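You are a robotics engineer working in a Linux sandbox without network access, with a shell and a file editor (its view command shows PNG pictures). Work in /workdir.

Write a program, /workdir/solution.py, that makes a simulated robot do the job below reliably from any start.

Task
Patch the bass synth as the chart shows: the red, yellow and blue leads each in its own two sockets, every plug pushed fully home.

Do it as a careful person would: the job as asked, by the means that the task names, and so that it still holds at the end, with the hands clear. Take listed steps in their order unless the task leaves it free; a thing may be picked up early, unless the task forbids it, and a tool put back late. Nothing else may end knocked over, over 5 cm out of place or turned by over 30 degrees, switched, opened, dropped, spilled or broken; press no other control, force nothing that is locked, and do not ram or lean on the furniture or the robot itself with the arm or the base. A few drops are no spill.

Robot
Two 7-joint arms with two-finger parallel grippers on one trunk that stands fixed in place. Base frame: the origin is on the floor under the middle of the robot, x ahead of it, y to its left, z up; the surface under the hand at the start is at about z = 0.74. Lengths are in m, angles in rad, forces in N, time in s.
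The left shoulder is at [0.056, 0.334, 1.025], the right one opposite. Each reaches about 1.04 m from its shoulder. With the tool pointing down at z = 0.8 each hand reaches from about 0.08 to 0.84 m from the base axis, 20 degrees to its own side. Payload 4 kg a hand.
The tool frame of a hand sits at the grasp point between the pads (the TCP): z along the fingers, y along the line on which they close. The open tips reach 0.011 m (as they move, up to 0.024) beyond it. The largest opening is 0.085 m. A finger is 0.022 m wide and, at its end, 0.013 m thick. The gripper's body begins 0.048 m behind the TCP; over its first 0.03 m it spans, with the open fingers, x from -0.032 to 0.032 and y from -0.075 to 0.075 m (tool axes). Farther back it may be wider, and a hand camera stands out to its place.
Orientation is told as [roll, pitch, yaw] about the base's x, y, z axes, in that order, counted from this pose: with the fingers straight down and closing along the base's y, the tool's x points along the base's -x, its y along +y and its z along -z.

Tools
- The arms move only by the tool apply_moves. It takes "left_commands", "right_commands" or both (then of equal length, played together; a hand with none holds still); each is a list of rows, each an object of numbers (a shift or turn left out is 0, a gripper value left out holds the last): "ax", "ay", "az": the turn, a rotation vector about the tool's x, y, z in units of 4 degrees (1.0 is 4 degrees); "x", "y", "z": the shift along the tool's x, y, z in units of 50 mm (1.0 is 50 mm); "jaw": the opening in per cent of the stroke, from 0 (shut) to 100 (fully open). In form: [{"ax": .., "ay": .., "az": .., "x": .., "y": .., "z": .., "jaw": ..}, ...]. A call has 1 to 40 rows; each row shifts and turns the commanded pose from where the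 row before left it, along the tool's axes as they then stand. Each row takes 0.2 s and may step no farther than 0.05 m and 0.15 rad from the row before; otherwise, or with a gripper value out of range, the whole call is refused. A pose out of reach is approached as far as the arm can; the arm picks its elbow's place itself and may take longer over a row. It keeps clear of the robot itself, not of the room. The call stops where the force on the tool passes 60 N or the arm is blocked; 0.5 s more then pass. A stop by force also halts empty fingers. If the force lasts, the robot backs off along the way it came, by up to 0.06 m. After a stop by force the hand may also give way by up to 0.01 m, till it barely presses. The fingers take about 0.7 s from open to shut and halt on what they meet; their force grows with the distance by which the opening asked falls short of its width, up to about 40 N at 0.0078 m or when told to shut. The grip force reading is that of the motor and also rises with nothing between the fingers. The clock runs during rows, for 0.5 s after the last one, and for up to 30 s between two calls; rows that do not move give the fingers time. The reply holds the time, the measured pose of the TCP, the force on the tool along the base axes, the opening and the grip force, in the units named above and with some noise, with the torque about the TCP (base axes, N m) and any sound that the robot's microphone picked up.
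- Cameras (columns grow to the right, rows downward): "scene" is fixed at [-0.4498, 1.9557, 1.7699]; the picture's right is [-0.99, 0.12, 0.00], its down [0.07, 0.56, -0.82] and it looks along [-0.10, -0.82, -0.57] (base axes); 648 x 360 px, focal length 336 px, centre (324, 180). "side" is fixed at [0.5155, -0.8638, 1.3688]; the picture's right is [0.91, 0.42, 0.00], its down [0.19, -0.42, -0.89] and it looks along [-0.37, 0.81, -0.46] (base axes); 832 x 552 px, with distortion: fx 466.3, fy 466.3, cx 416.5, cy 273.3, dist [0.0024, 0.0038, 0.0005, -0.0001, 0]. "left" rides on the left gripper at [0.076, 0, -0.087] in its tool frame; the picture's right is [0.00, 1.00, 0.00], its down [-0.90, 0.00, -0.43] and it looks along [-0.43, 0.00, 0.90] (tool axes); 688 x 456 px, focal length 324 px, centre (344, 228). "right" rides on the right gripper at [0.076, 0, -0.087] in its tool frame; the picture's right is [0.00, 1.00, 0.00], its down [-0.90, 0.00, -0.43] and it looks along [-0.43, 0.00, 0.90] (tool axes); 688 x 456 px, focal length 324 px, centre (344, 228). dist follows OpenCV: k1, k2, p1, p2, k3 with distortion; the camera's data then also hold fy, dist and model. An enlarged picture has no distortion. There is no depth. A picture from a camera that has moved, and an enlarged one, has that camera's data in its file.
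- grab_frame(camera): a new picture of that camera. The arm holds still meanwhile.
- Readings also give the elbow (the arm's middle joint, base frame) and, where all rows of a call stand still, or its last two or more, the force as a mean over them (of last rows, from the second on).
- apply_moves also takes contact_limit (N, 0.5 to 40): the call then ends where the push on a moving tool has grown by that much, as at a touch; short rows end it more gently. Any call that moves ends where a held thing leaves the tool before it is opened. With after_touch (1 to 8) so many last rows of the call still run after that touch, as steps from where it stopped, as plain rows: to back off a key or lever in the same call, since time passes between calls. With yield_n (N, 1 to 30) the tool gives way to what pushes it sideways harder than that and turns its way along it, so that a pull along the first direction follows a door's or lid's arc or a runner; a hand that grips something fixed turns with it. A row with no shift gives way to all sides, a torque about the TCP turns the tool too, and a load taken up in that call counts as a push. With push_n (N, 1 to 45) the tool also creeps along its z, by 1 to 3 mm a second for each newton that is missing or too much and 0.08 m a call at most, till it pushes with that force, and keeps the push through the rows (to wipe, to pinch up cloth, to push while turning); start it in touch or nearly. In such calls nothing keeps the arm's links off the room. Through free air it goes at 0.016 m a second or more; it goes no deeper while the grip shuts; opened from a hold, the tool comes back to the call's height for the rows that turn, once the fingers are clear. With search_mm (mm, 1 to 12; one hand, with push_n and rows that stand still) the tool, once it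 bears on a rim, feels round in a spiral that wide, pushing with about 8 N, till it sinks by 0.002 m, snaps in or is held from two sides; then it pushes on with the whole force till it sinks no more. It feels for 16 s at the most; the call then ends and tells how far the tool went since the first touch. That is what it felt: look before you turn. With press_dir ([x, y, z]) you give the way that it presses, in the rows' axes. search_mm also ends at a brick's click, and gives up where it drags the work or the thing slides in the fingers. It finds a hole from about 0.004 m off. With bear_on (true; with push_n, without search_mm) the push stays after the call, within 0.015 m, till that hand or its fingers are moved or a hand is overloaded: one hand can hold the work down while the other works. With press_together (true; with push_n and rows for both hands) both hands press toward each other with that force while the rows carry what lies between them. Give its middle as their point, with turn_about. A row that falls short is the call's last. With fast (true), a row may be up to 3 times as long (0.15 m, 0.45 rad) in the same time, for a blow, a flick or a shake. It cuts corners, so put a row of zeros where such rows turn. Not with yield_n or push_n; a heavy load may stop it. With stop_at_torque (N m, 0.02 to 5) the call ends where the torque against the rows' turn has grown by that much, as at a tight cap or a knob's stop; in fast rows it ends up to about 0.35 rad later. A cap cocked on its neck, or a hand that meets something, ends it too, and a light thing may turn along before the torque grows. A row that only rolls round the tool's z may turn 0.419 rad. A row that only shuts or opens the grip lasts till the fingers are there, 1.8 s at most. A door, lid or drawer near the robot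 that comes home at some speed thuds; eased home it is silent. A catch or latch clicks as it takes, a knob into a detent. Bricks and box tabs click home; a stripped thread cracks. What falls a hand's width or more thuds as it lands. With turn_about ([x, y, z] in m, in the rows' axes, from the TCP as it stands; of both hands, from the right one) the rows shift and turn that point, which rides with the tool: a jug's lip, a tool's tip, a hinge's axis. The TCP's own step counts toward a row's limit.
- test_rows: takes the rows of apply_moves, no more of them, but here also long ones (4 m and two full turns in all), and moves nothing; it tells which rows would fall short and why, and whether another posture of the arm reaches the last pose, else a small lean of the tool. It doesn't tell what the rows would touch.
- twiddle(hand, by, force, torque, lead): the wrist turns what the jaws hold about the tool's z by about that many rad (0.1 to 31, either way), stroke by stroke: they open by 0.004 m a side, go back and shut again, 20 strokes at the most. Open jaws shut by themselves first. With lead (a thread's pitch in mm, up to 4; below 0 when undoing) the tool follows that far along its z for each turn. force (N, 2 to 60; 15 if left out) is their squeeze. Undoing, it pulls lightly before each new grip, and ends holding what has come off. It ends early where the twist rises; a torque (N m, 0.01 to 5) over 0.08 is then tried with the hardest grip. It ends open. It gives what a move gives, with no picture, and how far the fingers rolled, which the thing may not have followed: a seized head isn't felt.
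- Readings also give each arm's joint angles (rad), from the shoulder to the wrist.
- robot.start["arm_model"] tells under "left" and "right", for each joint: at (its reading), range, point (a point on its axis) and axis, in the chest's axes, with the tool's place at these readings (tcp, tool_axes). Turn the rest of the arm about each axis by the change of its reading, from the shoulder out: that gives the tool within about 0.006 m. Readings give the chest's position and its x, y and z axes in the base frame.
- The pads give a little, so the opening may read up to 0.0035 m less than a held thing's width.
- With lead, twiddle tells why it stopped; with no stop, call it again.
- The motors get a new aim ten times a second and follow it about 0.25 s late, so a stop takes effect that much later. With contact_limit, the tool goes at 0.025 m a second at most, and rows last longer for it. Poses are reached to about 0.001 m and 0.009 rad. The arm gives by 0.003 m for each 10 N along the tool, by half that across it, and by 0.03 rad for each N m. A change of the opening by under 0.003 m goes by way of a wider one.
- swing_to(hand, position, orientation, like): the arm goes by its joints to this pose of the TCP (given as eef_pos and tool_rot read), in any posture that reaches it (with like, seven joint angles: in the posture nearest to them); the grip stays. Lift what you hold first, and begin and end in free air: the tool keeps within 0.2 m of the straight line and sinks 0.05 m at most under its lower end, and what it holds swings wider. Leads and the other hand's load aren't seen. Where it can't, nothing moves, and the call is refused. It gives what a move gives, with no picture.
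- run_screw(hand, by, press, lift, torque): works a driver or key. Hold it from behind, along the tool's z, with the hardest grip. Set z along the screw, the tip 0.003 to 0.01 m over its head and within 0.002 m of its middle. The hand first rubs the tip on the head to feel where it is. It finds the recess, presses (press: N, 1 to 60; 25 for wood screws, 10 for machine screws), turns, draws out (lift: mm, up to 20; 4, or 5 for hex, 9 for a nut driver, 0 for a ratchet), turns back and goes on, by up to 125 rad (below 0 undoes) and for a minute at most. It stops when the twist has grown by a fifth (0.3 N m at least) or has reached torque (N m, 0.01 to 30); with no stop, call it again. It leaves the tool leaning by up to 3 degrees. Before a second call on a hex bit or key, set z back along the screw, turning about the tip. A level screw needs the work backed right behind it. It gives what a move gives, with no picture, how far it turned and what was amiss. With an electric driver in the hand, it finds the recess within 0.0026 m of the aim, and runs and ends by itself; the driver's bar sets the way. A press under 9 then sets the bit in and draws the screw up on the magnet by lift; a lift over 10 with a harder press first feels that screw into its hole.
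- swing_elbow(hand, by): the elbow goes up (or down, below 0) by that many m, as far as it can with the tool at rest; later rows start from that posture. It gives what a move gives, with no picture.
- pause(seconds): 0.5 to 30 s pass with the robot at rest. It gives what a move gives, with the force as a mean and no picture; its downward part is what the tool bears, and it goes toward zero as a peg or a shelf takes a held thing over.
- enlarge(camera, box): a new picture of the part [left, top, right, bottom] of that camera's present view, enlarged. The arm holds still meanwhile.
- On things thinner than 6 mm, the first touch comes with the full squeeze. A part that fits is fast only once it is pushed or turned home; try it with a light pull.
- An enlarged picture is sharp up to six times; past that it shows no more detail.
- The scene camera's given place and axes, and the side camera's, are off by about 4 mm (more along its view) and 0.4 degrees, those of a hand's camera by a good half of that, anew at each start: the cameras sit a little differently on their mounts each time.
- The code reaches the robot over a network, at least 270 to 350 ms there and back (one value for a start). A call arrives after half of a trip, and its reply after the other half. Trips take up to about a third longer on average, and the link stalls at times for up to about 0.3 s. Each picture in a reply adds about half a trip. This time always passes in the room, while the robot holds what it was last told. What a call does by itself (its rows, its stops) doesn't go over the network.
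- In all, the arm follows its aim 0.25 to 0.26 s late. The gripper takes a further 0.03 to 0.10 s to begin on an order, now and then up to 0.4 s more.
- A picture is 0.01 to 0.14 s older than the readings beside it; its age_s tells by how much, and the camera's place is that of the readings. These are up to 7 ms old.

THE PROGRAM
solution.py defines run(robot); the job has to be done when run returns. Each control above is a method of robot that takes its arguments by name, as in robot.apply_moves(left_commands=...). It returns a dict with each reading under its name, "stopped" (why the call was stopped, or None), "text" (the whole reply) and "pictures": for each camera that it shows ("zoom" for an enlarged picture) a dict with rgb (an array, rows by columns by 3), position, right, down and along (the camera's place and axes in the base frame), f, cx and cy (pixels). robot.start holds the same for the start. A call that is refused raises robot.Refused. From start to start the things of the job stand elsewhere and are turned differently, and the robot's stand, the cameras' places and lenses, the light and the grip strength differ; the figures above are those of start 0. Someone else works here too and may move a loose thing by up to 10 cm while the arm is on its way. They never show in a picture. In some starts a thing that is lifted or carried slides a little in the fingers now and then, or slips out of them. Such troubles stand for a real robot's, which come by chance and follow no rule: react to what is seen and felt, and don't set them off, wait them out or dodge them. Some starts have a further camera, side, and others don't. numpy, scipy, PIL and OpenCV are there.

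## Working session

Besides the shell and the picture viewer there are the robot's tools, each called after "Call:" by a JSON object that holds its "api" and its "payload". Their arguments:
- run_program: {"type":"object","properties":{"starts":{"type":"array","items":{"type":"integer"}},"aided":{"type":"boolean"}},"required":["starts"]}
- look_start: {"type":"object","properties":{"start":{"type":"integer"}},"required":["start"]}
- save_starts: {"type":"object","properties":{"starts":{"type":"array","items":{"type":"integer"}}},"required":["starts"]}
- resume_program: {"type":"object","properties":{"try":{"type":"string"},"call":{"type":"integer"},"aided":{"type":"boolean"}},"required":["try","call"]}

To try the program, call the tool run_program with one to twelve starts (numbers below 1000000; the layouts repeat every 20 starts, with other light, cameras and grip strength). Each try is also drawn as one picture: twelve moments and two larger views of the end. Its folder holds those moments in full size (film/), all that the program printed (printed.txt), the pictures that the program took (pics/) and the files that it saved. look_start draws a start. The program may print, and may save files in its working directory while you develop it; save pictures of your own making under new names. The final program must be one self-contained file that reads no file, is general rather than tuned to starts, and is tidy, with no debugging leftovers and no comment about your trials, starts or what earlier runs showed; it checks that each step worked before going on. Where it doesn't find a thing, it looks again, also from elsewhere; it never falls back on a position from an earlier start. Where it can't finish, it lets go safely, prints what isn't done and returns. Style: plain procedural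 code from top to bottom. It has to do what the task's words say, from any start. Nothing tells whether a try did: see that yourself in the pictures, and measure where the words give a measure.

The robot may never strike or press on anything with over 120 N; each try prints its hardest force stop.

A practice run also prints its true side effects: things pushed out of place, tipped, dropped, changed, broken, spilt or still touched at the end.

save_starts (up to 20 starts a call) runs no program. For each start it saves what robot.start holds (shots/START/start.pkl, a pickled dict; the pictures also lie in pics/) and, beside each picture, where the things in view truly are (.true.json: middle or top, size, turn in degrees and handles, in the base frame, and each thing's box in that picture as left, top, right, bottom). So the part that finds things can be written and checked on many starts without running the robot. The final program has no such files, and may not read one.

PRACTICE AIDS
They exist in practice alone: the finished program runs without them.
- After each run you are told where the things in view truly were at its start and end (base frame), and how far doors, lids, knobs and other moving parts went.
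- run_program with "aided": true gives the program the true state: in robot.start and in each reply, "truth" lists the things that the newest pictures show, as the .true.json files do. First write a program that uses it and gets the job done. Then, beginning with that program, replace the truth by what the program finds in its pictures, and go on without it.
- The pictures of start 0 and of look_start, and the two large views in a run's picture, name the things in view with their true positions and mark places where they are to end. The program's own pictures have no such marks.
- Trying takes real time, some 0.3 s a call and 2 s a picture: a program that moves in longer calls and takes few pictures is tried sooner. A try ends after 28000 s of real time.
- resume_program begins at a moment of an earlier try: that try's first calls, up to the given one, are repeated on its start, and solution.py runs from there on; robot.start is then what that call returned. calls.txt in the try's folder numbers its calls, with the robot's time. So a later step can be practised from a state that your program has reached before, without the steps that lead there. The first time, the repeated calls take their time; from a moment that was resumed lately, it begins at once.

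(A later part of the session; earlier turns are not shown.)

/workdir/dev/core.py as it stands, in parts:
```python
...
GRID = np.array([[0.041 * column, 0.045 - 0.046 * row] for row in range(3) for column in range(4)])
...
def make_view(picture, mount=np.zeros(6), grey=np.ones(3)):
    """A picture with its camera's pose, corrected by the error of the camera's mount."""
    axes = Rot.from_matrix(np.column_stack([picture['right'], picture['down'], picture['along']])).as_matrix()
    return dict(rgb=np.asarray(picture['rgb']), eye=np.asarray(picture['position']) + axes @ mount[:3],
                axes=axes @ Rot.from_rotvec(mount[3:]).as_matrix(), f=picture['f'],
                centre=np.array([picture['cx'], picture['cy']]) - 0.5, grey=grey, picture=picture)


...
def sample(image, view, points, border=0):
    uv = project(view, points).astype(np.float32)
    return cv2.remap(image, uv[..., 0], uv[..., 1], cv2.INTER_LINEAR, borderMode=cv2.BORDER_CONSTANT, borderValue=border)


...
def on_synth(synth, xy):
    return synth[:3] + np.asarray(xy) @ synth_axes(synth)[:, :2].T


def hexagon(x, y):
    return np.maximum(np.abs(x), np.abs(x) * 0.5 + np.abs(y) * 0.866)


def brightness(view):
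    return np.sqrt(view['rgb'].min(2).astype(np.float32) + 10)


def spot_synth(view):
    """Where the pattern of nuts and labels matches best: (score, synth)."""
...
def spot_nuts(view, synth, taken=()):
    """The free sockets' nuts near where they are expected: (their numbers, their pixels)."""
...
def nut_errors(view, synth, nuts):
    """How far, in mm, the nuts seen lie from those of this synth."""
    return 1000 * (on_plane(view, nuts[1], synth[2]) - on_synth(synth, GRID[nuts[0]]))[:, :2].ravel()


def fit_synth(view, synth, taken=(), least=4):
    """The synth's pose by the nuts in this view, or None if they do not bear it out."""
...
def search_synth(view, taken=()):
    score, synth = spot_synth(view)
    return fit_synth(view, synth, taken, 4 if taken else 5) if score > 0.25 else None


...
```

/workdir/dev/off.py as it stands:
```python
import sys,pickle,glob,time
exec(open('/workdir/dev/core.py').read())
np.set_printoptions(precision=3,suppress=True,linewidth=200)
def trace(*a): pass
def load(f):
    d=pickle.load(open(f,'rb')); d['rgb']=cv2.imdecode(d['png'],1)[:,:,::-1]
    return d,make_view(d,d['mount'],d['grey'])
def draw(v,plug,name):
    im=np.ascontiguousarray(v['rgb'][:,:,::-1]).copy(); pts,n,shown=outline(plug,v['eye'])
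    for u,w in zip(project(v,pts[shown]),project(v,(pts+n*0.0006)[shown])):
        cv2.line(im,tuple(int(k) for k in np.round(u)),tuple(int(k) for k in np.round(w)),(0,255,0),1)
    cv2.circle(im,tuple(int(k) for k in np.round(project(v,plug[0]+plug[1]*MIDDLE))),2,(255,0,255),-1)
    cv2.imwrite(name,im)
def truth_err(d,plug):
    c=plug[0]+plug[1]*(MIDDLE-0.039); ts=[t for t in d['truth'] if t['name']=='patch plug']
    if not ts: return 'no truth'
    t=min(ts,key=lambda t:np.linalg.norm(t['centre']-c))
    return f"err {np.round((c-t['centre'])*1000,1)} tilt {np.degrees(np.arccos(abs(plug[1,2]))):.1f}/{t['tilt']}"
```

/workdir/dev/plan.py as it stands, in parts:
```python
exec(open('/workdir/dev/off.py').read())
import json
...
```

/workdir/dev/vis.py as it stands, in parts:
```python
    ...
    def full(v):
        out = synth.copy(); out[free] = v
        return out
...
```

View /tmp/v/m.png

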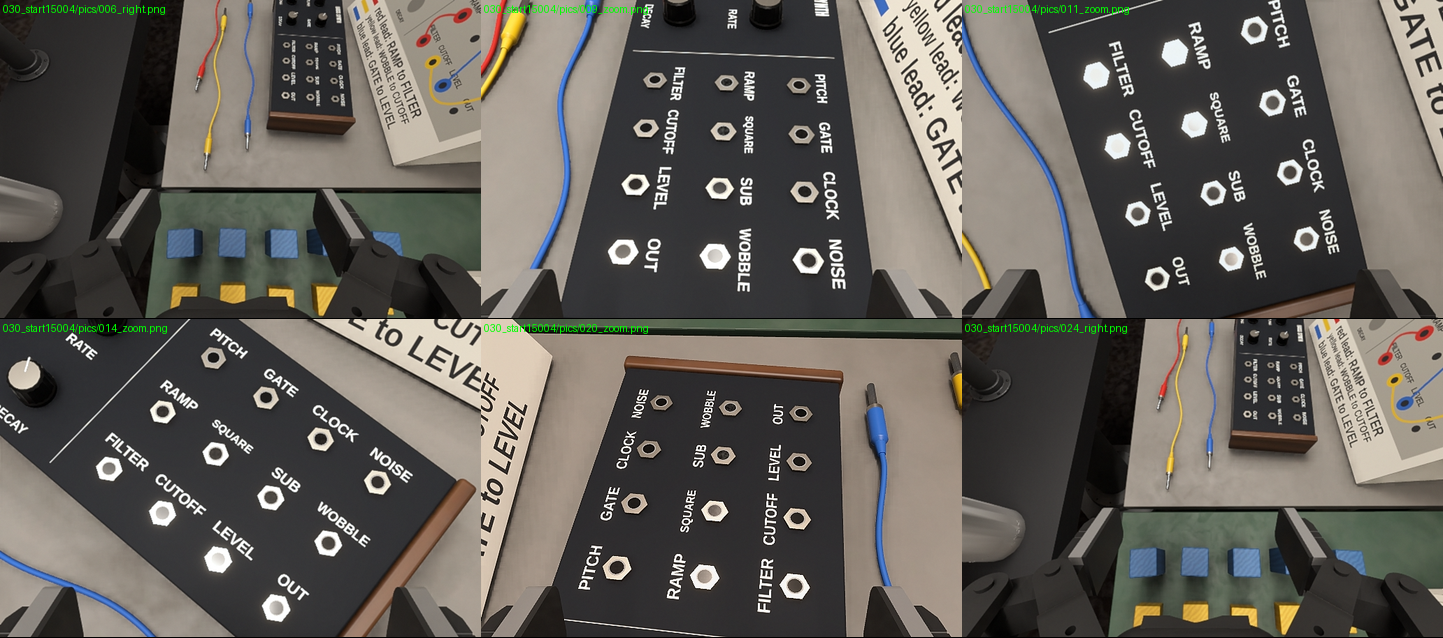

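```bash
cd /workdir; cat > dev/t_cal.py <<'EOF'
exec(open('/workdir/dev/off.py').read())
import json
from PIL import Image
def pic(f):
    d=json.load(open(f.replace('.png','.json'))); d['rgb']=np.array(Image.open(f).convert('RGB')); return d
EOF
cat runs/030_start15004/pics/020_zoom.json | head -c 900; python - <<'EOF'
exec(open('/workdir/dev/t_cal.py').read())
P='runs/030_start15004/pics/'
v=make_view(pic(P+'006_right.png')); s=search_synth(v); print(s, spot_synth(v))
for f in ('009','011','014','020','038'):
    v=make_view(pic(P+f+'_zoom.png'))
    n=spot_nuts(v,s); sc,g=spot_synth(v)
    print(f,'nuts',n[0], nut_errors(v,s,n).round(1) if len(n[0]) else None); print('  fit',fit_synth(v,s,least=6),'spot',sc,g, spot_nuts(v,g)[0], fit_synth(v,g,least=5))
EOF
```

```text
{"position": [0.5522, 0.097, 1.0047], "right": [-0.9995, -0.0311, -0.0065], "down": [-0.0229, 0.847, -0.5312], "along": [0.022, -0.5308, -0.8472], "f": 648.8, "cx": 346.0, "cy": 294.0, "age_s": 0.025}[ 0.562  0.003  0.797 -0.084] (0.6464262008666992, array([ 0.564,  0.003,  0.798, -0.105]))
009 nuts [0, 1, 2, 3, 4, 5, 6, 7, 8, 9, 10, 11] [0.1 0.8 0.1 0.7 0.1 0.7 0.  0.8 0.2 0.7 0.2 0.7 0.2 0.7 0.2 0.7 0.2 0.7 0.3 0.6 0.3 0.6 0.3 0.7]
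  fit [ 0.562  0.004  0.797 -0.084] spot 0.6108959913253784 [ 0.564  0.003  0.798 -0.105] [0, 1, 2, 3, 4, 5, 6, 7, 8, 9, 10, 11] [ 0.562  0.004  0.797 -0.084]
011 nuts [0, 1, 2, 3, 4, 5, 6, 7, 8, 9, 10, 11] [ 0.2 -1.2  0.2 -0.8  0.2 -0.4  0.2 -0.   0.6 -1.2  0.6 -0.9  0.7 -0.5  0.7 -0.   1.1 -1.3  1.1 -0.9  1.1 -0.5  1.2 -0. ]
  fit [ 0.563  0.003  0.795 -0.085] spot 0.6676334142684937 [ 0.564  0.003  0.798 -0.105] [0, 1, 2, 3, 4, 5, 6, 7, 8, 9, 10, 11] [ 0.563  0.003  0.795 -0.085]
014 nuts [0, 1, 2, 3, 4, 5, 6, 7, 8, 9, 10] [ 2.4 -0.3  2.4 -0.1  2.4  0.1  2.4  0.3  2.6 -0.4  2.6 -0.2  2.6  0.1  2.6  0.3  2.8 -0.5  2.8 -0.2  2.8  0. ]
  fit [ 0.565  0.003  0.796 -0.084] spot 0.6958582997322083 [ 0.566  0.002  0.798 -0.105] [0, 1, 2, 3, 4, 5, 6, 7, 8, 9, 10, 11] [ 0.565  0.003  0.796 -0.084]
020 nuts [0, 4, 5, 8, 9] [ 3.7 -4.7  4.5 -4.7  4.5 -3.9  5.3 -4.8  5.3 -4. ]
  fit None spot 0.424915075302124 [ 0.568  0.     0.798 -0.105] [4, 5, 8] None
038 nuts [0, 4, 5, 6, 8] [ 3.7 -4.8  4.5 -4.7  4.5 -4.   4.6 -3.3  5.3 -4.8]
  fit None spot 0.417203426361084 [ 0.568  0.     0.798 -0.105] [4, 5, 8] None
```

```bash
cd /workdir; cat >> dev/t_cal.py <<'EOF'
def scores(view, synth, show=None):
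    step, reach = 0.00025, 28
    x, y = np.meshgrid(*[np.arange(-38, 39) * step] * 2)
    model = np.clip((0.0069 - hexagon(x, y)) / 0.0008 + 0.5, 0, 1).astype(np.float32)
    mask = ((np.hypot(x, y) > 0.0046) & (hexagon(x, y) < 0.0092) & (y < 0.009)).astype(np.float32)
    around = np.dstack(np.meshgrid(*[np.arange(-38 - reach, 39 + reach) * step] * 2))
    light = brightness(view); out=[]; ps=[]
    for socket, place in enumerate(GRID):
        patch = sample(light, view, on_synth(synth, place + around))
        score = np.nan_to_num(cv2.matchTemplate(patch, model, cv2.TM_CCOEFF_NORMED, mask=mask), posinf=0, neginf=0)
        _, top, _, (i, j) = cv2.minMaxLoc(score); out.append((round(top,2),i-reach,j-reach)); ps.append(patch[::-1])
    if show: cv2.imwrite(show, cv2.resize(np.vstack([np.hstack(ps[k:k+6]) for k in (0,6)])*15,None,fx=1.5,fy=1.5))
    return out
EOF
python - <<'EOF'
exec(open('/workdir/dev/t_cal.py').read())
P='runs/030_start15004/pics/'
v=make_view(pic(P+'006_right.png')); s=search_synth(v)
for f in ('009','020'):
    v=make_view(pic(P+f+'_zoom.png')); print(scores(v,s,'/tmp/v/m.png'))
print(scores(v,s+[0.004,-0.004,0.004,0]))
EOF
```

```text
[(0.96, -3, 0), (0.97, -3, 0), (0.98, -3, 0), (0.98, -3, 0), (0.97, -3, 0), (0.98, -3, 0), (0.98, -3, 0), (0.99, -3, 0), (0.97, -3, 1), (0.98, -3, 1), (0.99, -3, 1), (0.99, -3, 1)]
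[(0.86, 18, 16), (0.85, 15, 16), (0.84, 11, 16), (0.84, 8, 16), (0.9, 17, 19), (0.89, 14, 19), (0.85, 11, 19), (0.85, 8, 19), (0.89, 17, 23), (0.86, 14, 23), (0.85, 11, 23), (0.84, 8, 22)]
[(0.81, -4, -6), (0.8, -10, -6), (0.78, -16, -6), (0.78, -23, -6), (0.85, -5, 1), (0.83, -11, 1), (0.79, -16, 0), (0.79, -23, 0), (0.84, -5, 7), (0.81, -10, 7), (0.79, -16, 7), (0.78, -23, 7)][ WARN:0@1.581] global loadsave.cpp:1063 imwrite_ Unsupported depth image for selected encoder is fallbacked to CV_8U.
```

View /tmp/v/m.png

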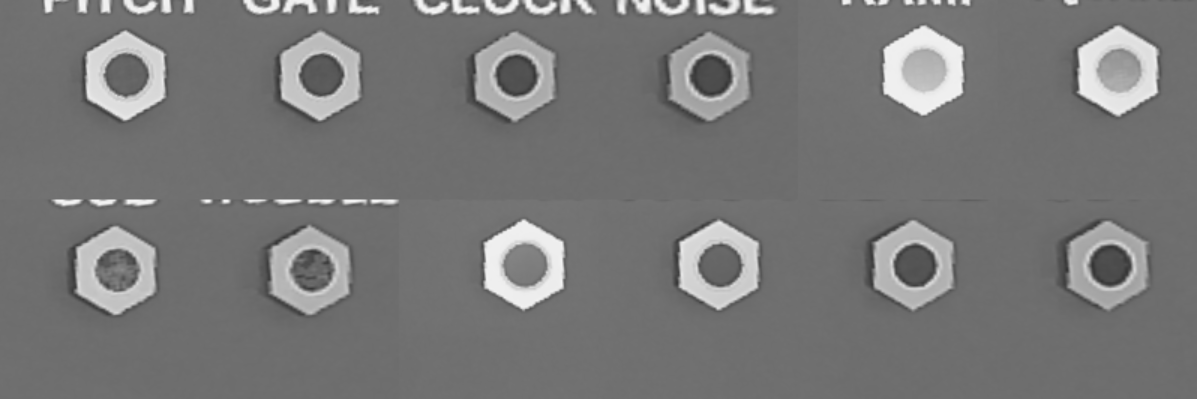

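```bash
cd /workdir; python - <<'EOF'
exec(open('/workdir/dev/t_cal.py').read())
P='runs/030_start15004/pics/'
v=make_view(pic(P+'006_right.png')); s=search_synth(v)
step=0.00025
x, y = np.meshgrid(*[np.arange(-38, 39) * step] * 2); h=hexagon(x,y)
for f in ('009','020'):
    v=make_view(pic(P+f+'_zoom.png')); light=brightness(v)
    for k in (2,4,11):
        t,i,j=scores(v,s)[k]
        p=sample(light,v,on_synth(s,GRID[k]+np.dstack([x+i*step,y+j*step])))
        print(f,k,t,' '.join('%4.1f'%p[(h>a)&(h<=a+0.00025)&(y<0.009)].mean() for a in np.arange(0.004,0.0092,0.00025)))
print('             ',' '.join('%4.1f'%(a*1000+.125) for a in np.arange(0.004,0.0092,0.00025)))
EOF
```

```text
009 2 0.98 13.8 13.8 13.8 13.7 13.7 13.7 13.8 13.9 14.0 13.3 11.5  9.1  7.2  6.8  7.1  7.3  7.4  7.5  7.5  7.5  7.6
009 4 0.97 13.3 13.2 12.9 12.8 12.7 12.8 12.8 12.9 12.7 12.0 10.7  9.2  7.8  7.0  6.9  7.0  7.2  7.3  7.4  7.4  7.5
009 11 0.99 15.9 16.2 16.3 16.3 16.3 16.3 16.3 16.3 16.3 15.9 14.0 11.1  8.8  8.2  8.4  8.4  8.4  8.3  8.3  8.3  8.2
020 2 0.84 12.2 11.7 11.5 11.4 11.5 11.5 11.7 11.9 11.8 10.1  7.3  5.8  6.0  6.4  6.7  6.9  7.1  7.2  7.2  7.2  7.2
020 4 0.9 15.6 15.8 15.9 15.9 15.9 15.9 15.9 15.9 15.9 13.9  9.2  7.0  7.3  7.7  7.7  7.7  7.7  7.7  7.6  7.6  7.6
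020 11 0.84 12.2 11.3 11.0 11.0 11.1 11.2 11.4 11.4 11.0  9.7  7.7  6.3  6.0  6.3  6.6  6.8  7.0  7.0  7.1  7.2  7.2
               4.1  4.4  4.6  4.9  5.1  5.4  5.6  5.9  6.1  6.4  6.6  6.9  7.1  7.4  7.6  7.9  8.1  8.4  8.6  8.9  9.1
```

```bash
cd /workdir; nproc; cat > dev/t_nut.py <<'EOF'
exec(open('/workdir/dev/t_cal.py').read())
import os, collections
from multiprocessing import Pool
cv2.setNumThreads(1)
step, reach = 0.00025, 28
x, y = np.meshgrid(*[np.arange(-38, 39) * step] * 2)
mask = ((np.hypot(x, y) > 0.0046) & (hexagon(x, y) < 0.0092) & (y < 0.009)).astype(np.float32)
around = np.dstack(np.meshgrid(*[np.arange(-38 - reach, 39 + reach) * step] * 2))
VAR=[(6.9,.8,0),(6.7,.8,0),(6.6,.8,0),(6.7,1.2,1.2),(6.6,1.2,1.2),(6.7,1.5,1.6)]
def one(a):
    f,synth=a
    if f.endswith('pkl'):
        d,v=load(f); synth=d['synth']; kind=d['caller']; taken=list(d['seated']); hand=d['hand']
        if synth[0]==0: return None
    else: v=make_view(pic(f)); kind='calibrate'; taken=[]; hand='x'
    light=brightness(v); res=np.full((len(VAR),12,3),np.nan)
    for k,place in enumerate(GRID):
        patch=sample(light,v,on_synth(synth,place+around))
        if k in taken or patch[reach:-reach,reach:-reach].min()==0: continue
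        for n,(ap,soft,bl) in enumerate(VAR):
            model=np.clip((ap/1000-hexagon(x,y))/(soft/1000)+.5,0,1).astype(np.float32)
            p=cv2.GaussianBlur(patch,(0,0),bl) if bl else patch
            sc=np.nan_to_num(cv2.matchTemplate(p,model,cv2.TM_CCOEFF_NORMED,mask=mask),posinf=0,neginf=0)
            _,top,_,(i,j)=cv2.minMaxLoc(sc)
            if 0<min(i,j) and max(i,j)<2*reach:
                beside=((sc[j,i-1],sc[j,i+1]),(sc[j-1,i],sc[j+1,i])); sh=[0.5*(a-b)/min(a+b-2*top,-1e-9) for a,b in beside]
                res[n,k]=top,(i-reach+sh[0])*.25,(j-reach+sh[1])*.25
    return f,kind,hand,res
if __name__=='__main__':
    jobs=[]
    for r in sorted(glob.glob('runs/01[5-7]_*')+glob.glob('runs/02[7-9]_*')):
        fs=sorted(glob.glob(r+'/v*.pkl'))
        jobs+=[(f,None) for f in fs[:8]+fs[8:70:3]]
    s=np.array([0.562,0.003,0.797,-0.084]); jobs+=[('runs/030_start15004/pics/%s_zoom.png'%k,s) for k in ('009','011','014','020','038')]
    print(len(jobs))
    with Pool(os.cpu_count()) as p: out=[o for o in p.map(one,jobs,8) if o]
    pickle.dump(out,open('/tmp/v/nuts.pkl','wb'))
EOF
time python dev/t_nut.py
```

```text
2
1707
real	4m20.826s
user	8m25.064s
sys	0m5.835s
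```

Call:
{"api": "save_starts", "payload": {"starts": [30000,30001,30002,30003,30004,30005,30006,30007,30008,30009,30010,30011,30012,30013,30014,30015,30016,30017,30018,30019]}}

```text
shots/30000: start.pkl, pics/000_scene.true.json, pics/000_right.true.json, pics/000_left.true.json, pics/000_side.true.json
shots/30001: start.pkl, pics/000_scene.true.json, pics/000_right.true.json, pics/000_left.true.json, pics/000_side.true.json
shots/30002: start.pkl, pics/000_scene.true.json, pics/000_right.true.json, pics/000_left.true.json, pics/000_side.true.json
shots/30003: start.pkl, pics/000_scene.true.json, pics/000_right.true.json, pics/000_left.true.json, pics/000_side.true.json
shots/30004: start.pkl, pics/000_scene.true.json, pics/000_right.true.json, pics/000_left.true.json, pics/000_side.true.json
shots/30005: start.pkl, pics/000_scene.true.json, pics/000_right.true.json, pics/000_left.true.json, pics/000_side.true.json
shots/30006: start.pkl, pics/000_scene.true.json, pics/000_right.true.json, pics/000_left.true.json, pics/000_side.true.json
shots/30007: start.pkl, pics/000_scene.true.json, pics/000_right.true.json, pics/000_left.true.json, pics/000_side.true.json
shots/30008: start.pkl, pics/000_scene.true.json, pics/000_right.true.json, pics/000_left.true.json, pics/000_side.true.json
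shots/30009: start.pkl, pics/000_scene.true.json, pics/000_right.true.json, pics/000_left.true.json, pics/000_side.true.json
shots/30010: start.pkl, pics/000_scene.true.json, pics/000_right.true.json, pics/000_left.true.json, pics/000_side.true.json
shots/30011: start.pkl, pics/000_scene.true.json, pics/000_right.true.json, pics/000_left.true.json, pics/000_side.true.json
shots/30012: start.pkl, pics/000_scene.true.json, pics/000_right.true.json, pics/000_left.true.json, pics/000_side.true.json
shots/30013: start.pkl, pics/000_scene.true.json, pics/000_right.true.json, pics/000_left.true.json, pics/000_side.true.json
shots/30014: start.pkl, pics/000_scene.true.json, pics/000_right.true.json, pics/000_left.true.json, pics/000_side.true.json
shots/30015: start.pkl, pics/000_scene.true.json, pics/000_right.true.json, pics/000_left.true.json, pics/000_side.true.json
shots/30016: start.pkl, pics/000_scene.true.json, pics/000_right.true.json, pics/000_left.true.json, pics/000_side.true.json
shots/30017: start.pkl, pics/000_scene.true.json, pics/000_right.true.json, pics/000_left.true.json, pics/000_side.true.json
shots/30018: start.pkl, pics/000_scene.true.json, pics/000_right.true.json, pics/000_left.true.json, pics/000_side.true.json
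shots/30019: start.pkl, pics/000_scene.true.json, pics/000_right.true.json, pics/000_left.true.json, pics/000_side.true.json
```

```bash
cd /workdir; python - <<'EOF'
import pickle,numpy as np,collections
np.set_printoptions(precision=3,suppress=True,linewidth=200)
out=pickle.load(open('/tmp/v/nuts.pkl','rb'))
VAR=[(6.9,.8,0),(6.7,.8,0),(6.6,.8,0),(6.7,1.2,1.2),(6.6,1.2,1.2),(6.7,1.5,1.6)]
GRID = np.array([[0.041 * column, 0.045 - 0.046 * row] for row in range(3) for column in range(4)])
A=np.column_stack([np.ones(12),GRID])
print(collections.Counter(o[1] for o in out))
for kinds in (('calibrate',),('look_at_socket',),('<genexpr>','easiest_plug','lookouts')):
  print(kinds)
  for n,var in enumerate(VAR):
    good=[];bad=[];rms=[]
    for f,k,h,res in out:
        if k not in kinds: continue
        r=res[n]; ok=np.nan_to_num(res[3][:,0])>0.9
        if ok.sum()<4: continue
        if ok.sum()>=7:
            c=np.linalg.lstsq(A[ok&np.isfinite(r[:,0])],r[ok&np.isfinite(r[:,0]),1:],rcond=None)[0]; e=np.linalg.norm(r[:,1:]-A@c,axis=1); rms+=list(e[ok])
        else: e=np.linalg.norm(r[:,1:]-np.nanmedian(r[ok,1:],0),axis=1)
        good+=list(r[e<0.6,0]); bad+=list(r[e>1.0,0])
    good,bad=np.array(good),np.array(bad)
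    print(' ',var,len(good),'good pct 1,5,25,50',np.percentile(good,[1,5,25,50]),'bad',len(bad),np.percentile(bad,[90,99,100]) if len(bad) else '', 'n bad>.86',(bad>.86).sum(),'rms %.3f'%np.sqrt(np.nanmean(np.square(rms))) if rms else '')
for f,k,h,res in out[-2:]: print(f,np.nanmin(res[:,:,0],1))
EOF
```

```text
Counter({'sight_plug': 380, 'calibrate': 371, 'look_at_socket': 197, 'easiest_plug': 173, 'close_on': 142, 'measure_grip': 130, 'finish_plug': 113, 'find_chart': 63, '<genexpr>': 29, 'lookouts': 28, 'review': 15, 'visit': 5})
('calibrate',)
  (6.9, 0.8, 0) 4362 good pct 1,5,25,50 [0.87  0.918 0.962 0.983] bad 0  n bad>.86 0 rms 0.038
  (6.7, 0.8, 0) 4362 good pct 1,5,25,50 [0.927 0.949 0.967 0.977] bad 0  n bad>.86 0 rms 0.039
  (6.6, 0.8, 0) 4362 good pct 1,5,25,50 [0.918 0.932 0.95  0.964] bad 0  n bad>.86 0 rms 0.039
  (6.7, 1.2, 1.2) 4362 good pct 1,5,25,50 [0.949 0.965 0.978 0.986] bad 0  n bad>.86 0 rms 0.039
  (6.6, 1.2, 1.2) 4362 good pct 1,5,25,50 [0.943 0.954 0.967 0.977] bad 0  n bad>.86 0 rms 0.040
  (6.7, 1.5, 1.6) 4362 good pct 1,5,25,50 [0.954 0.97  0.982 0.988] bad 0  n bad>.86 0 rms 0.040
('look_at_socket',)
  (6.9, 0.8, 0) 1231 good pct 1,5,25,50 [0.382 0.565 0.864 0.956] bad 134 [0.533 0.768 0.822] n bad>.86 0 rms 0.050
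  (6.7, 0.8, 0) 1202 good pct 1,5,25,50 [0.398 0.6   0.911 0.971] bad 137 [0.527 0.789 0.848] n bad>.86 0 rms 0.065
  (6.6, 0.8, 0) 1165 good pct 1,5,25,50 [0.392 0.62  0.928 0.963] bad 137 [0.527 0.798 0.852] n bad>.86 0 rms 0.074
  (6.7, 1.2, 1.2) 1148 good pct 1,5,25,50 [0.415 0.644 0.949 0.982] bad 147 [0.577 0.808 0.858] n bad>.86 0 rms 0.075
  (6.6, 1.2, 1.2) 1114 good pct 1,5,25,50 [0.487 0.698 0.956 0.977] bad 149 [0.579 0.818 0.862] n bad>.86 1 rms 0.081
  (6.7, 1.5, 1.6) 1109 good pct 1,5,25,50 [0.515 0.695 0.963 0.984] bad 155 [0.62  0.818 0.863] n bad>.86 1 rms 0.082
('<genexpr>', 'easiest_plug', 'lookouts')
  (6.9, 0.8, 0) 2081 good pct 1,5,25,50 [0.74  0.885 0.917 0.933] bad 25 [0.641 0.807 0.826] n bad>.86 0 rms 0.090
  (6.7, 0.8, 0) 2076 good pct 1,5,25,50 [0.788 0.874 0.906 0.925] bad 26 [0.66  0.814 0.83 ] n bad>.86 0 rms 0.086
  (6.6, 0.8, 0) 2072 good pct 1,5,25,50 [0.798 0.861 0.895 0.916] bad 28 [0.696 0.812 0.827] n bad>.86 0 rms 0.085
  (6.7, 1.2, 1.2) 2072 good pct 1,5,25,50 [0.812 0.893 0.924 0.942] bad 28 [0.695 0.827 0.843] n bad>.86 0 rms 0.086
  (6.6, 1.2, 1.2) 2070 good pct 1,5,25,50 [0.823 0.881 0.914 0.935] bad 30 [0.692 0.826 0.842] n bad>.86 0 rms 0.084
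  (6.7, 1.5, 1.6) 2070 good pct 1,5,25,50 [0.827 0.903 0.935 0.952] bad 30 [0.686 0.834 0.851] n bad>.86 0 rms 0.086
runs/030_start15004/pics/020_zoom.png [0.839 0.904 0.922 0.932 0.948 0.941]
runs/030_start15004/pics/038_zoom.png [0.837 0.902 0.926 0.935 0.949 0.943]
```

```bash
cd /workdir; ls dev; wc -l dev/core.py solution.py; cat dev/build.sh; cat dev/ed.py
```

```text
brief.sh
build.sh
core.py
core_v1.py
core_v2.py
core_v3.py
core_v4.py
core_v5.py
core_v6.py
core_v7.py
e1.py
e2.py
e3.py
e4.py
e5.py
e6.py
e7.py
e8.py
ed.py
faults.py
final_v1.py
final_v2.py
ft.py
hook.py
lib0.py
meas.py
mk.sh
mont.py
moved.py
off.py
ortho.py
plan.py
plug.py
resume.sh
seg.sh
sum.sh
t_cal.py
t_col.py
t_nut.py
t_plug.py
t_synth.py
v2p.py
vis.py
vs.py
x_hang.py
  1395 dev/core.py
  1370 solution.py
  2765 total
#!/bin/sh
# build.sh dev [extra.py] | final
cd /workdir
if [ "$1" = final ]; then grep -v '#DEV' dev/core.py > solution.py; else cat dev/core.py dev/hook.py $2 > solution.py; fi
python -m py_compile solution.py && wc -l solution.py
s=open('/workdir/dev/core.py').read()
def rep(a,b):
    global s
    assert s.count(a)>=1,a
    s=s.replace(a,b)
def cut(a,b,new):
    global s
    i=s.index(a); j=s.index(b,i) if b else len(s)
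    s=s[:i]+new+s[j:]
def save(): open('/workdir/dev/core.py','w').write(s)
```

```bash
cd /workdir; sed -n 1,420p dev/core.py
```

```text
"""Patches the bass synth as its chart shows.

One hand lifts a lead by a plug, the other hand takes the plug that then hangs down, and each
pushes its plug home. A pose is (position, axes); a plug is the array [grip point, direction of
the tip]; the synth is [x, y, z, yaw] at the top of its nuts. Units are m, rad and N.
"""
import itertools
from types import SimpleNamespace

import cv2
import numpy as np
from scipy.ndimage import map_coordinates
from scipy.optimize import least_squares
from scipy.spatial.transform import Rotation as Rot

UP = np.array([0.0, 0.0, 1.0])
TABLE = 0.74
COLOURS = ('red', 'yellow', 'blue')
SIDE = {'left': 1.0, 'right': -1.0}
OTHER = {'left': 'right', 'right': 'left'}
TIME_LIMIT = 3600

# The synth: its sockets row by row from the back, in its own axes (x to the right, y to the back).
NAMES = 'PITCH GATE CLOCK NOISE RAMP SQUARE SUB WOBBLE FILTER CUTOFF LEVEL OUT'.split()
GRID = np.array([[0.041 * column, 0.045 - 0.046 * row] for row in range(3) for column in range(4)])
KNOBS = np.array([[x, y] for x in (-0.065, -0.127) for y in (-0.039, 0.023)])
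CASE = np.array([0.172, 0.078])
NUT_TOP = TABLE + 0.058

# The plug: its barrel's radius, and the distances of shank end, barrel and grip point from the tip.
RADIUS = 0.00645
SHANK, FRONT, MIDDLE, REAR = 0.030, 0.034, 0.052, 0.064
STARTED = 0.014  # So deep in a socket, a plug stays there by itself.

# Points on its edges: distance from the tip, radius, their angle round the axis as shares of the angles
# of the flank and of the shoulder, and whether the colour (0) or the light (1) falls off there.
EDGES = np.array([(place, RADIUS, 1, 0, 0) for place in np.linspace(0.036, 0.062, 6)]
                 + [(FRONT, RADIUS, share, 0, 0) for share in (0.08, 0.24, 0.40, 0.56)]
                 + [(REAR, RADIUS, 1 - share, share, 0) for share in (0.4, 0.7, 1.0)]
                 + [(REAR, RADIUS, share, 0, 1) for share in (0.08, 0.24, 0.40, 0.56)]
                 + [(0.070, 0.0041, 1, 0, 0), (0.0735, 0.0036, 1, 0, 0), (0.077, 0.0032, 1, 0, 0)])
BLEED = 0.17  # Blur carries a colour this share of a pixel beyond its edge.
EDGE_PLACE, EDGE_RADIUS, EDGE_FLANK, EDGE_SHOULDER, EDGE_LAYER = np.vstack([EDGES, EDGES * [1, 1, -1, -1, 1]]).T

# The hand: it holds a plug slantwise, so that its camera sees the tip between the fingers.
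TOOL_DOWN = np.diag([-1.0, 1.0, -1.0])
GRIP_ANGLE = np.radians(57)
GRIP_DEPTH = 0.019
GRASP_COSTS = {57: 0.0, 50: 0.2, 90: 1.1, 125: 1.15, -55: 2.0, -90: 2.05, -125: 2.1}
OPEN = 28
TOUCH, TUG = 6.0, 12.0
WRIST = 0.31
ELBOW_OUT = [-0.9, 1.0, -1.5, 1.7, 1.0, 0.5, 0.3]
HAND_BOXES = np.array([
    [[-0.011, -0.026, -0.012], [0.011, 0.026, 0.024]],
    [[-0.016, -0.045, -0.048], [0.016, 0.045, -0.012]],
    [[-0.014, -0.076, -0.092], [0.014, 0.076, -0.042]],
    [[-0.038, -0.038, -0.300], [0.038, 0.038, -0.048]],
    [[-0.056, -0.020, -0.117], [0.000, 0.020, -0.078]],
    [[0.000, -0.025, -0.122], [0.097, 0.025, -0.082]],
    [[0.000, -0.046, -0.165], [0.076, 0.046, -0.140]]])
HAND_POINTS = np.array([point for box in HAND_BOXES
                        for point in itertools.product(*[np.linspace(a, b, int((b - a) / 0.04) + 2) for a, b in box.T])])


class Setback(Exception):
    """A step did not work out."""


def unit(v):
    return v / np.maximum(np.linalg.norm(v, axis=-1, keepdims=True), 1e-9)


def angle_between(a, b):
    return np.linalg.norm(Rot.from_matrix(a.T @ b).as_rotvec())


# ---------------------------------------------------------------- pictures

def make_view(picture, mount=np.zeros(6), grey=np.ones(3)):
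    """A picture with its camera's pose, corrected by the error of the camera's mount."""
    axes = Rot.from_matrix(np.column_stack([picture['right'], picture['down'], picture['along']])).as_matrix()
    return dict(rgb=np.asarray(picture['rgb']), eye=np.asarray(picture['position']) + axes @ mount[:3],
                axes=axes @ Rot.from_rotvec(mount[3:]).as_matrix(), f=picture['f'],
                centre=np.array([picture['cx'], picture['cy']]) - 0.5, grey=grey, picture=picture)


def project(view, points):
    local = (np.asarray(points) - view['eye']) @ view['axes']
    return local[..., :2] / np.maximum(local[..., 2:], 1e-3) * view['f'] + view['centre']


def rays(view, pixels):
    flat = (np.asarray(pixels, float) - view['centre']) / view['f']
    return np.concatenate([flat, np.ones_like(flat[..., :1])], -1) @ view['axes'].T


def on_plane(view, pixels, height):
    ray = rays(view, pixels)
    return view['eye'] + ray * (height - view['eye'][2]) / np.minimum(ray[..., 2:], -1e-3)


def sample(image, view, points, border=0):
    uv = project(view, points).astype(np.float32)
    return cv2.remap(image, uv[..., 0], uv[..., 1], cv2.INTER_LINEAR, borderMode=cv2.BORDER_CONSTANT, borderValue=border)


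def table_grey(view):
    """The camera's colour cast, taken from the grey table."""
    x, y = np.meshgrid(np.arange(0.25, 0.45, 0.004), np.arange(-0.3, 0.35, 0.004))
    seen = sample(view['rgb'], view, np.dstack([x, y, np.full_like(x, TABLE)])).reshape(-1, 3).astype(float)
    seen = seen[(seen.min(1) > 50) & (seen.max(1) < 250) & (seen.min(1) > 0.55 * seen.max(1))]
    return np.median(seen / seen.mean(1, keepdims=True), 0) if len(seen) > 100 else np.ones(3)


def tint(view, colour):
    """How strongly each pixel has this colour: 0 for grey, about 2 for a lead."""
    smooth = cv2.GaussianBlur(view['rgb'].astype(np.float32), (0, 0), 0.8) / view['grey'].astype(np.float32)
    level = cv2.dilate(smooth.max(2), np.ones((3, 3), np.uint8)) + 20
    r, g, b = cv2.split(smooth)
    excess = {'red': (r - np.maximum(g, b)) / 0.30, 'yellow': (np.minimum(r, g) - b) / 0.25,
              'blue': np.minimum(b - r, 1.6 * (b - g)) / 0.29}[colour]
    return np.clip(excess / level, -0.1, 2.2)


# ---------------------------------------------------------------- finding the synth

def synth_axes(synth):
    c, s = np.cos(synth[3]), np.sin(synth[3])
    return np.array([[s, c, 0], [-c, s, 0], [0, 0, 1.0]])


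def on_synth(synth, xy):
    return synth[:3] + np.asarray(xy) @ synth_axes(synth)[:, :2].T


def hexagon(x, y):
    return np.maximum(np.abs(x), np.abs(x) * 0.5 + np.abs(y) * 0.866)


def brightness(view):
    return np.sqrt(view['rgb'].min(2).astype(np.float32) + 10)


def spot_synth(view):
    """Where the pattern of nuts and labels matches best: (score, synth)."""
    step = 0.002
    x, y = np.meshgrid(np.arange(-0.048, 0.1601, step), np.arange(-0.076, 0.0761, step))
    model = np.zeros(x.shape, np.float32)
    for gx, gy in GRID:
        model[(hexagon(x - gx, y - gy) < 0.007) & (np.hypot(x - gx, y - gy) > 0.003)] = 1
        model[(np.abs(x - gx) < 0.012) & (np.abs(y - gy - 0.0135) < 0.003)] = 0.5
    model = cv2.GaussianBlur(model, (0, 0), 0.7)
    light = cv2.GaussianBlur(brightness(view), (0, 0), max(0.5, view['f'] * step))
    u, v = np.meshgrid(np.arange(-0.44, 0.50, step), np.arange(-0.3, 0.3, step))
    found = []
    for yaw in np.radians(np.arange(-36, 37, 3)):
        guess = np.array([0.57, 0.0, NUT_TOP, yaw])
        flat = sample(light, view, on_synth(guess, np.dstack([u, v])), float(light.mean()))
        _, score, _, (i, j) = cv2.minMaxLoc(cv2.matchTemplate(flat, model, cv2.TM_CCOEFF_NORMED))
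        found.append((score, np.append(on_synth(guess, [u[j, i] - x[0, 0], v[j, i] - y[0, 0]]), yaw)))
    return max(found, key=lambda match: match[0])


def spot_nuts(view, synth, taken=()):
    """The free sockets' nuts near where they are expected: (their numbers, their pixels)."""
    step, reach = 0.00025, 28
    x, y = np.meshgrid(*[np.arange(-38, 39) * step] * 2)
    model = np.clip((0.0069 - hexagon(x, y)) / 0.0008 + 0.5, 0, 1).astype(np.float32)
    mask = ((np.hypot(x, y) > 0.0046) & (hexagon(x, y) < 0.0092) & (y < 0.009)).astype(np.float32)
    around = np.dstack(np.meshgrid(*[np.arange(-38 - reach, 39 + reach) * step] * 2))
    light = brightness(view)
    sockets, pixels = [], []
    for socket, place in enumerate(GRID):
        patch = sample(light, view, on_synth(synth, place + around))
        if socket in taken or patch[reach:-reach, reach:-reach].min() == 0:
            continue
        score = np.nan_to_num(cv2.matchTemplate(patch, model, cv2.TM_CCOEFF_NORMED, mask=mask), posinf=0, neginf=0)
        _, top, _, (i, j) = cv2.minMaxLoc(score)
        if top > 0.86 and 0 < min(i, j) and max(i, j) < 2 * reach:
            beside = ((score[j, i - 1], score[j, i + 1]), (score[j - 1, i], score[j + 1, i]))
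            shift = [0.5 * (a - b) / min(a + b - 2 * top, -1e-9) for a, b in beside]
            sockets.append(socket)
            pixels.append(project(view, on_synth(synth, place + (np.array([i, j]) - reach + shift) * step)))
    return sockets, np.array(pixels)


def nut_errors(view, synth, nuts):
    """How far, in mm, the nuts seen lie from those of this synth."""
    return 1000 * (on_plane(view, nuts[1], synth[2]) - on_synth(synth, GRID[nuts[0]]))[:, :2].ravel()


def fit_synth(view, synth, taken=(), least=4):
    """The synth's pose by the nuts in this view, or None if they do not bear it out."""
    nuts = spot_nuts(view, synth, taken)
    if len(nuts[0]) < least:
        return None
    fit = least_squares(lambda v: np.append(nut_errors(view, v, nuts), [150, 15] * (v - synth)[2:]), synth,
                        loss='soft_l1', f_scale=0.2)
    return fit.x if np.sum(np.hypot(fit.fun[:-2:2], fit.fun[1:-2:2]) < 0.8) >= least else None


def search_synth(view, taken=()):
    score, synth = spot_synth(view)
    return fit_synth(view, synth, taken, 4 if taken else 5) if score > 0.25 else None


# ---------------------------------------------------------------- finding plugs

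def tinted(view, colour, distance):
    """The view made ready for finding plugs of a colour at about this distance."""
    shine = 2 * np.log(cv2.GaussianBlur(view['rgb'].max(2).astype(np.float32), (0, 0), 0.8) + 20)
    return dict(view, layers=np.array([tint(view, colour), shine]), pixel=distance / view['f'])


def outline(plug, eye):
    """The edges of the coloured part of a plug (or of many) as seen from eye: points, outward normals, which show."""
    middle, axis = plug[..., None, 0, :], plug[..., None, 1, :]
    along = np.sum((eye - middle) * axis, -1) - MIDDLE
    across = eye - middle - axis * (along + MIDDLE)[..., None]
    off = np.maximum(np.linalg.norm(across, axis=-1), 0.01)
    flank = np.arccos((EDGE_RADIUS + (EDGE_PLACE > REAR) * 0.125 * (along + EDGE_PLACE)).clip(-off, off) / off)
    shoulder = np.arccos(np.clip((RADIUS + 0.667 * (along + REAR)) / off, -0.72, 0.72))
    angle = (flank * EDGE_FLANK + shoulder * EDGE_SHOULDER)[..., None]
    radial = unit(across) * np.cos(angle) + np.cross(axis, unit(across)) * np.sin(angle)
    points = middle + axis * (MIDDLE - EDGE_PLACE)[:, None] + radial * EDGE_RADIUS[:, None]
    on_ring = np.isin(EDGE_PLACE, (FRONT, REAR))[:, None]
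    normals = unit(np.cross(np.where(on_ring, np.cross(axis, radial), axis), points - eye))
    away = np.where(EDGE_LAYER[:, None] == 1, radial, points - middle)
    normals *= np.sign(np.sum(normals * away, -1, keepdims=True))
    slant = off / np.maximum(np.abs(along + EDGE_PLACE), 1e-3)
    clear = (EDGE_PLACE <= REAR) | (np.hypot(EDGE_RADIUS, (EDGE_PLACE - REAR) * slant) > 1.1 * RADIUS)
    lit = (along < 0) & (slant < 0.8) & (axis[..., 2] < -0.8)
    return points, normals, clear & (lit | (EDGE_LAYER == 0))


def fall(view, points, normals, span):
    """By how much the picture falls off from span inside these outline points to span outside them."""
    uv = project(view, [points - normals * span, points + normals * span])
    places = [np.broadcast_to(EDGE_LAYER, uv.shape[:-1]), uv[..., 1], uv[..., 0]]
    inside, outside = map_coordinates(view['layers'], places, order=1, cval=np.nan)
    return np.nan_to_num(inside - outside)


def agreement(views, plug, span=0.0005):
    """The share of a plug's outline that the views bear out, to within about span."""
    shares = []
    for view in views:
        points, normals, shown = outline(plug, view['eye'])
        edge = np.clip(fall(view, points, normals, np.hypot(span, view['pixel'])) / 0.6, -1, 1)
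        shares.append(np.sum(shown * edge, -1) / np.sum(shown, -1))
    return np.mean(shares, 0)


def fit_plug(views, plug, expected=None, stiffness=np.zeros((2, 3, 3))):
    """Draws a plug's outline to the nearest edges; stiffness ties its grip point and direction to the expected ones."""
    expected = plug if expected is None else expected
    for reach in (0.003, 0.003, 0.002, 0.0015, 0.001, 0.001, 0.0007):
        spin = np.cross(plug[1], np.eye(3))
        rows = [np.hstack([stiffness[0], np.zeros((3, 3))]), np.hstack([np.zeros((3, 3)), -stiffness[1] @ spin.T]),
                np.diag([100.0] * 3 + [3.0] * 3)]
        gaps = [stiffness[0] @ (expected[0] - plug[0]), stiffness[1] @ (expected[1] - plug[1]), np.zeros(6)]
        for view in views:
            points, normals, shown = outline(plug, view['eye'])
            steps = np.linspace(-1, 1, 31)[:, None] * np.hypot(reach, 2 * view['pixel'])
            edges = fall(view, points + normals * steps[..., None], normals, np.hypot(0.00015, view['pixel']))
            keen = np.maximum(edges * (1 - 0.5 * (steps / steps[-1]) ** 2), 1e-6)
            peak = np.maximum(keen - 0.7 * keen.max(0), 0) * (np.abs(steps - steps[keen.argmax(0), 0]) < 0.3 * steps[-1])
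            gap = np.sum(peak * steps, 0) / peak.sum(0) - BLEED * view['pixel']
            doubt = np.sqrt(0.00025 ** 2 + (0.4 * view['pixel']) ** 2 + (0.0002 / reach * gap) ** 2)
            weight = shown * np.minimum(keen.max(0) / 0.3, 1) / doubt
            rows.append(np.hstack([normals, np.cross(points - plug[0], normals)]) * weight[:, None])
            gaps.append(gap * weight)
        rows, gaps = np.vstack(rows), np.concatenate(gaps)
        trust = np.ones(len(gaps))
        for _ in range(4):
            move = np.linalg.lstsq(rows * trust[:, None], gaps * trust, rcond=None)[0]
            trust[12:] = 1 / np.hypot(1, (rows @ move - gaps)[12:] / 1.5)
        plug = np.array([plug[0] + move[:3], unit(plug[1] + np.cross(move[3:], plug[1]))])
    return plug


def thick_spots(view):
    """The pixels where the colour is about as thick as a barrel."""
    expected = RADIUS / view['pixel']
    disc = cv2.getStructuringElement(cv2.MORPH_ELLIPSE, (2 * int(0.3 * expected) + 1,) * 2)
    mask = cv2.morphologyEx((view['layers'][0] > 0.9).astype(np.uint8), cv2.MORPH_CLOSE, disc)
    thickness = cv2.GaussianBlur(cv2.distanceTransform(mask, cv2.DIST_L2, 5) - 0.5, (0, 0), 0.7)
    top = cv2.dilate(thickness, np.ones((2 * int(1.6 * expected) + 1,) * 2, np.uint8))
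    ridge = (thickness > 0.86 * top) & (thickness > 0.5 * expected) & (thickness < 1.7 * expected)
    return cv2.connectedComponentsWithStats(ridge.astype(np.uint8))[3][1:]


def best_turn(views, middle, directions):
    trials = np.array([[middle + axis * shift, axis] for axis in directions for shift in (-0.004, 0.001, 0.006)])
    return trials[np.argmax(agreement(views, trials, 0.002))]


def lying_plugs(view, colour, synth):
    """The plugs of a colour that lie on the table or on the synth, as (score, plug)."""
    view = tinted(view, colour, (view['eye'][2] - TABLE) / -view['axes'][2, 2])
    turns = np.radians(np.arange(0, 360, 10))
    level = np.column_stack([np.cos(turns), np.sin(turns), 0 * turns])
    found = []
    for pixel in thick_spots(view):
        middle = on_plane(view, pixel, NUT_TOP + RADIUS)
        if np.any(np.abs((middle - synth[:3]) @ synth_axes(synth))[:2] > CASE):
            middle = on_plane(view, pixel, TABLE + RADIUS)
        if 0.15 < middle[0] < synth[0] + 0.1 and abs(middle[1] - synth[1]) < 0.48:
            plug = best_turn([view], middle, level)
            if agreement([view], plug, 0.002) > 0.55:
                plug = fit_plug([view], plug, stiffness=np.array([np.diag([0, 0, 2000.0]), np.diag([0, 0, 8.0])]))
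                found.append((agreement([view], plug), plug))
    return [(score, plug) for score, plug in found if score > 0.72]


def plug_in_space(views, guess, others):
    """The plug that both views show lying or hanging about as guess tells, leaving out those at others; or None."""
    count = np.arange(300) + 0.5
    rise, turn = 1 - count / 150, count * 2.39996
    directions = np.column_stack([np.cos(turn) * np.sqrt(1 - rise ** 2), np.sin(turn) * np.sqrt(1 - rise ** 2), rise])
    directions = directions[np.abs(np.arcsin(rise) - np.arcsin(np.clip(guess[1, 2], -1, 1))) < np.radians(60)]
    near, best, best_rank = guess[0], None, -np.inf
    for a, b in itertools.product(*[rays(view, thick_spots(view)) for view in views]):
        s, t = np.linalg.lstsq(np.column_stack([a, -b]), views[1]['eye'] - views[0]['eye'], rcond=None)[0]
        ends = views[0]['eye'] + s * a, views[1]['eye'] + t * b
        middle = np.mean(ends, 0)
        if np.linalg.norm(ends[0] - ends[1]) > 0.012 or np.linalg.norm(middle - near) > 0.15:
            continue
        plug = fit_plug(views, best_turn(views, middle, directions))
        score = agreement(views, plug)
        rank = score - 1.5 * np.linalg.norm(plug[0] - near)
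        if score > 0.66 and rank > best_rank and all(np.linalg.norm(plug[0] - p) > 0.015 for p in others):
            best, best_rank = plug, rank
    return best


# ---------------------------------------------------------------- reading the chart

def dark_dots(view):
    light = cv2.GaussianBlur(view['rgb'].max(2), (0, 0), 1.0).astype(np.float32)
    paper = cv2.morphologyEx(light, cv2.MORPH_CLOSE, np.ones((31, 31), np.uint8))
    _, _, boxes, centres = cv2.connectedComponentsWithStats((light < 0.55 * paper).astype(np.uint8))
    width, height, area = boxes[:, 2], boxes[:, 3], boxes[:, 4]
    rounded = (np.maximum(width, height) < 1.5 * np.minimum(width, height)) & (area > 0.68 * width * height)
    return centres[rounded & (area > 35) & (area < 700)]


def read_chart(view):
    """The two sockets of each colour, by the rings round the chart's twelve dots; or None."""
    dots = dark_dots(view)
    lattice = np.array([[column, row] for row in range(3) for column in range(4)], float)
    masks = {colour: tint(view, colour) > 1 for colour in COLOURS}
    turns = np.linspace(0, 2 * np.pi, 24, endpoint=False)
    rings = lattice[:, None] + np.column_stack([0.175 * np.cos(turns), 0.155 * np.sin(turns)])
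    for corner in dots:
        step = dots - corner
        rights = dots[(step[:, 0] > 100) & (np.abs(step[:, 1]) < 0.3 * step[:, 0])]
        downs = dots[(step[:, 1] > 70) & (np.abs(step[:, 0]) < 0.4 * step[:, 1])]
        for right, down in itertools.product(rights, downs):
            guess = corner + lattice @ np.array([(right - corner) / 3, (down - corner) / 2])
            gaps = np.linalg.norm(guess[:, None] - dots, axis=2)
            near = gaps.min(1) < 0.08 * np.linalg.norm(right - corner)
            if near.sum() < 11:
                continue
            seen = dots[gaps.argmin(1)][near]
            warp = cv2.findHomography(lattice[near], seen)[0]
            if warp is None or np.abs(cv2.perspectiveTransform(lattice[near][None], warp)[0] - seen).max() > 2.5:
                continue
            u, v = np.moveaxis(cv2.perspectiveTransform(rings, warp), 2, 0)
            share = {colour: map_coordinates(masks[colour].astype(float), [v, u], order=1).mean(1) for colour in COLOURS}
            trace('chart', share)  #DEV
            chart = {colour: [int(k) for k in np.flatnonzero(share[colour] > 0.55)] for colour in COLOURS}
            if all(len(sockets) == 2 for sockets in chart.values()):
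                return chart
    return None


# ---------------------------------------------------------------- moving

def pose(cell, hand):
    turn = Rot.from_euler('xyz', cell.reading[hand + '_tool_rot']).as_matrix()
    return np.array(cell.reading[hand + '_eef_pos']), turn @ TOOL_DOWN


def force(cell, hand):
    return np.array(cell.reading[hand + '_ft_force'])


def heard(cell, sound):
    return any(line.startswith('heard') and sound in line for line in cell.reading['text'].split('\n'))


def distance(start, goal, lever=0.12):
    """How far apart two poses are, with a turn counted at this lever."""
    return max(np.linalg.norm(start[0] - goal[0]), lever * angle_between(start[1], goal[1]))


def between(start, goal, share):
    turn = Rot.from_matrix(start[1].T @ goal[1]).as_rotvec()
    return start[0] + (goal[0] - start[0]) * share, start[1] @ Rot.from_rotvec(turn * share).as_matrix()


def rows_through(poses):
    rows = []
    for (here, axes), (there, next_axes) in zip(poses, poses[1:]):
        shift = axes.T @ (there - here) / 0.05
        turn = Rot.from_matrix(axes.T @ next_axes).as_rotvec(degrees=True) / 4
        rows.append({key: float(value) for key, value in zip(('x', 'y', 'z', 'ax', 'ay', 'az'), [*shift, *turn])})
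    return rows


def play(cell, rows, **options):
    """Plays the rows of one or both hands; tells whether they all ran."""
    for first in range(0, len(next(iter(rows.values()))), 40):
        commands = {hand + '_commands': hand_rows[first:first + 40] for hand, hand_rows in rows.items()}
        cell.reading = cell.robot.apply_moves(**commands, **options)
        trace_move(cell, rows)  #DEV
        if cell.reading['stopped']:
            return False
```

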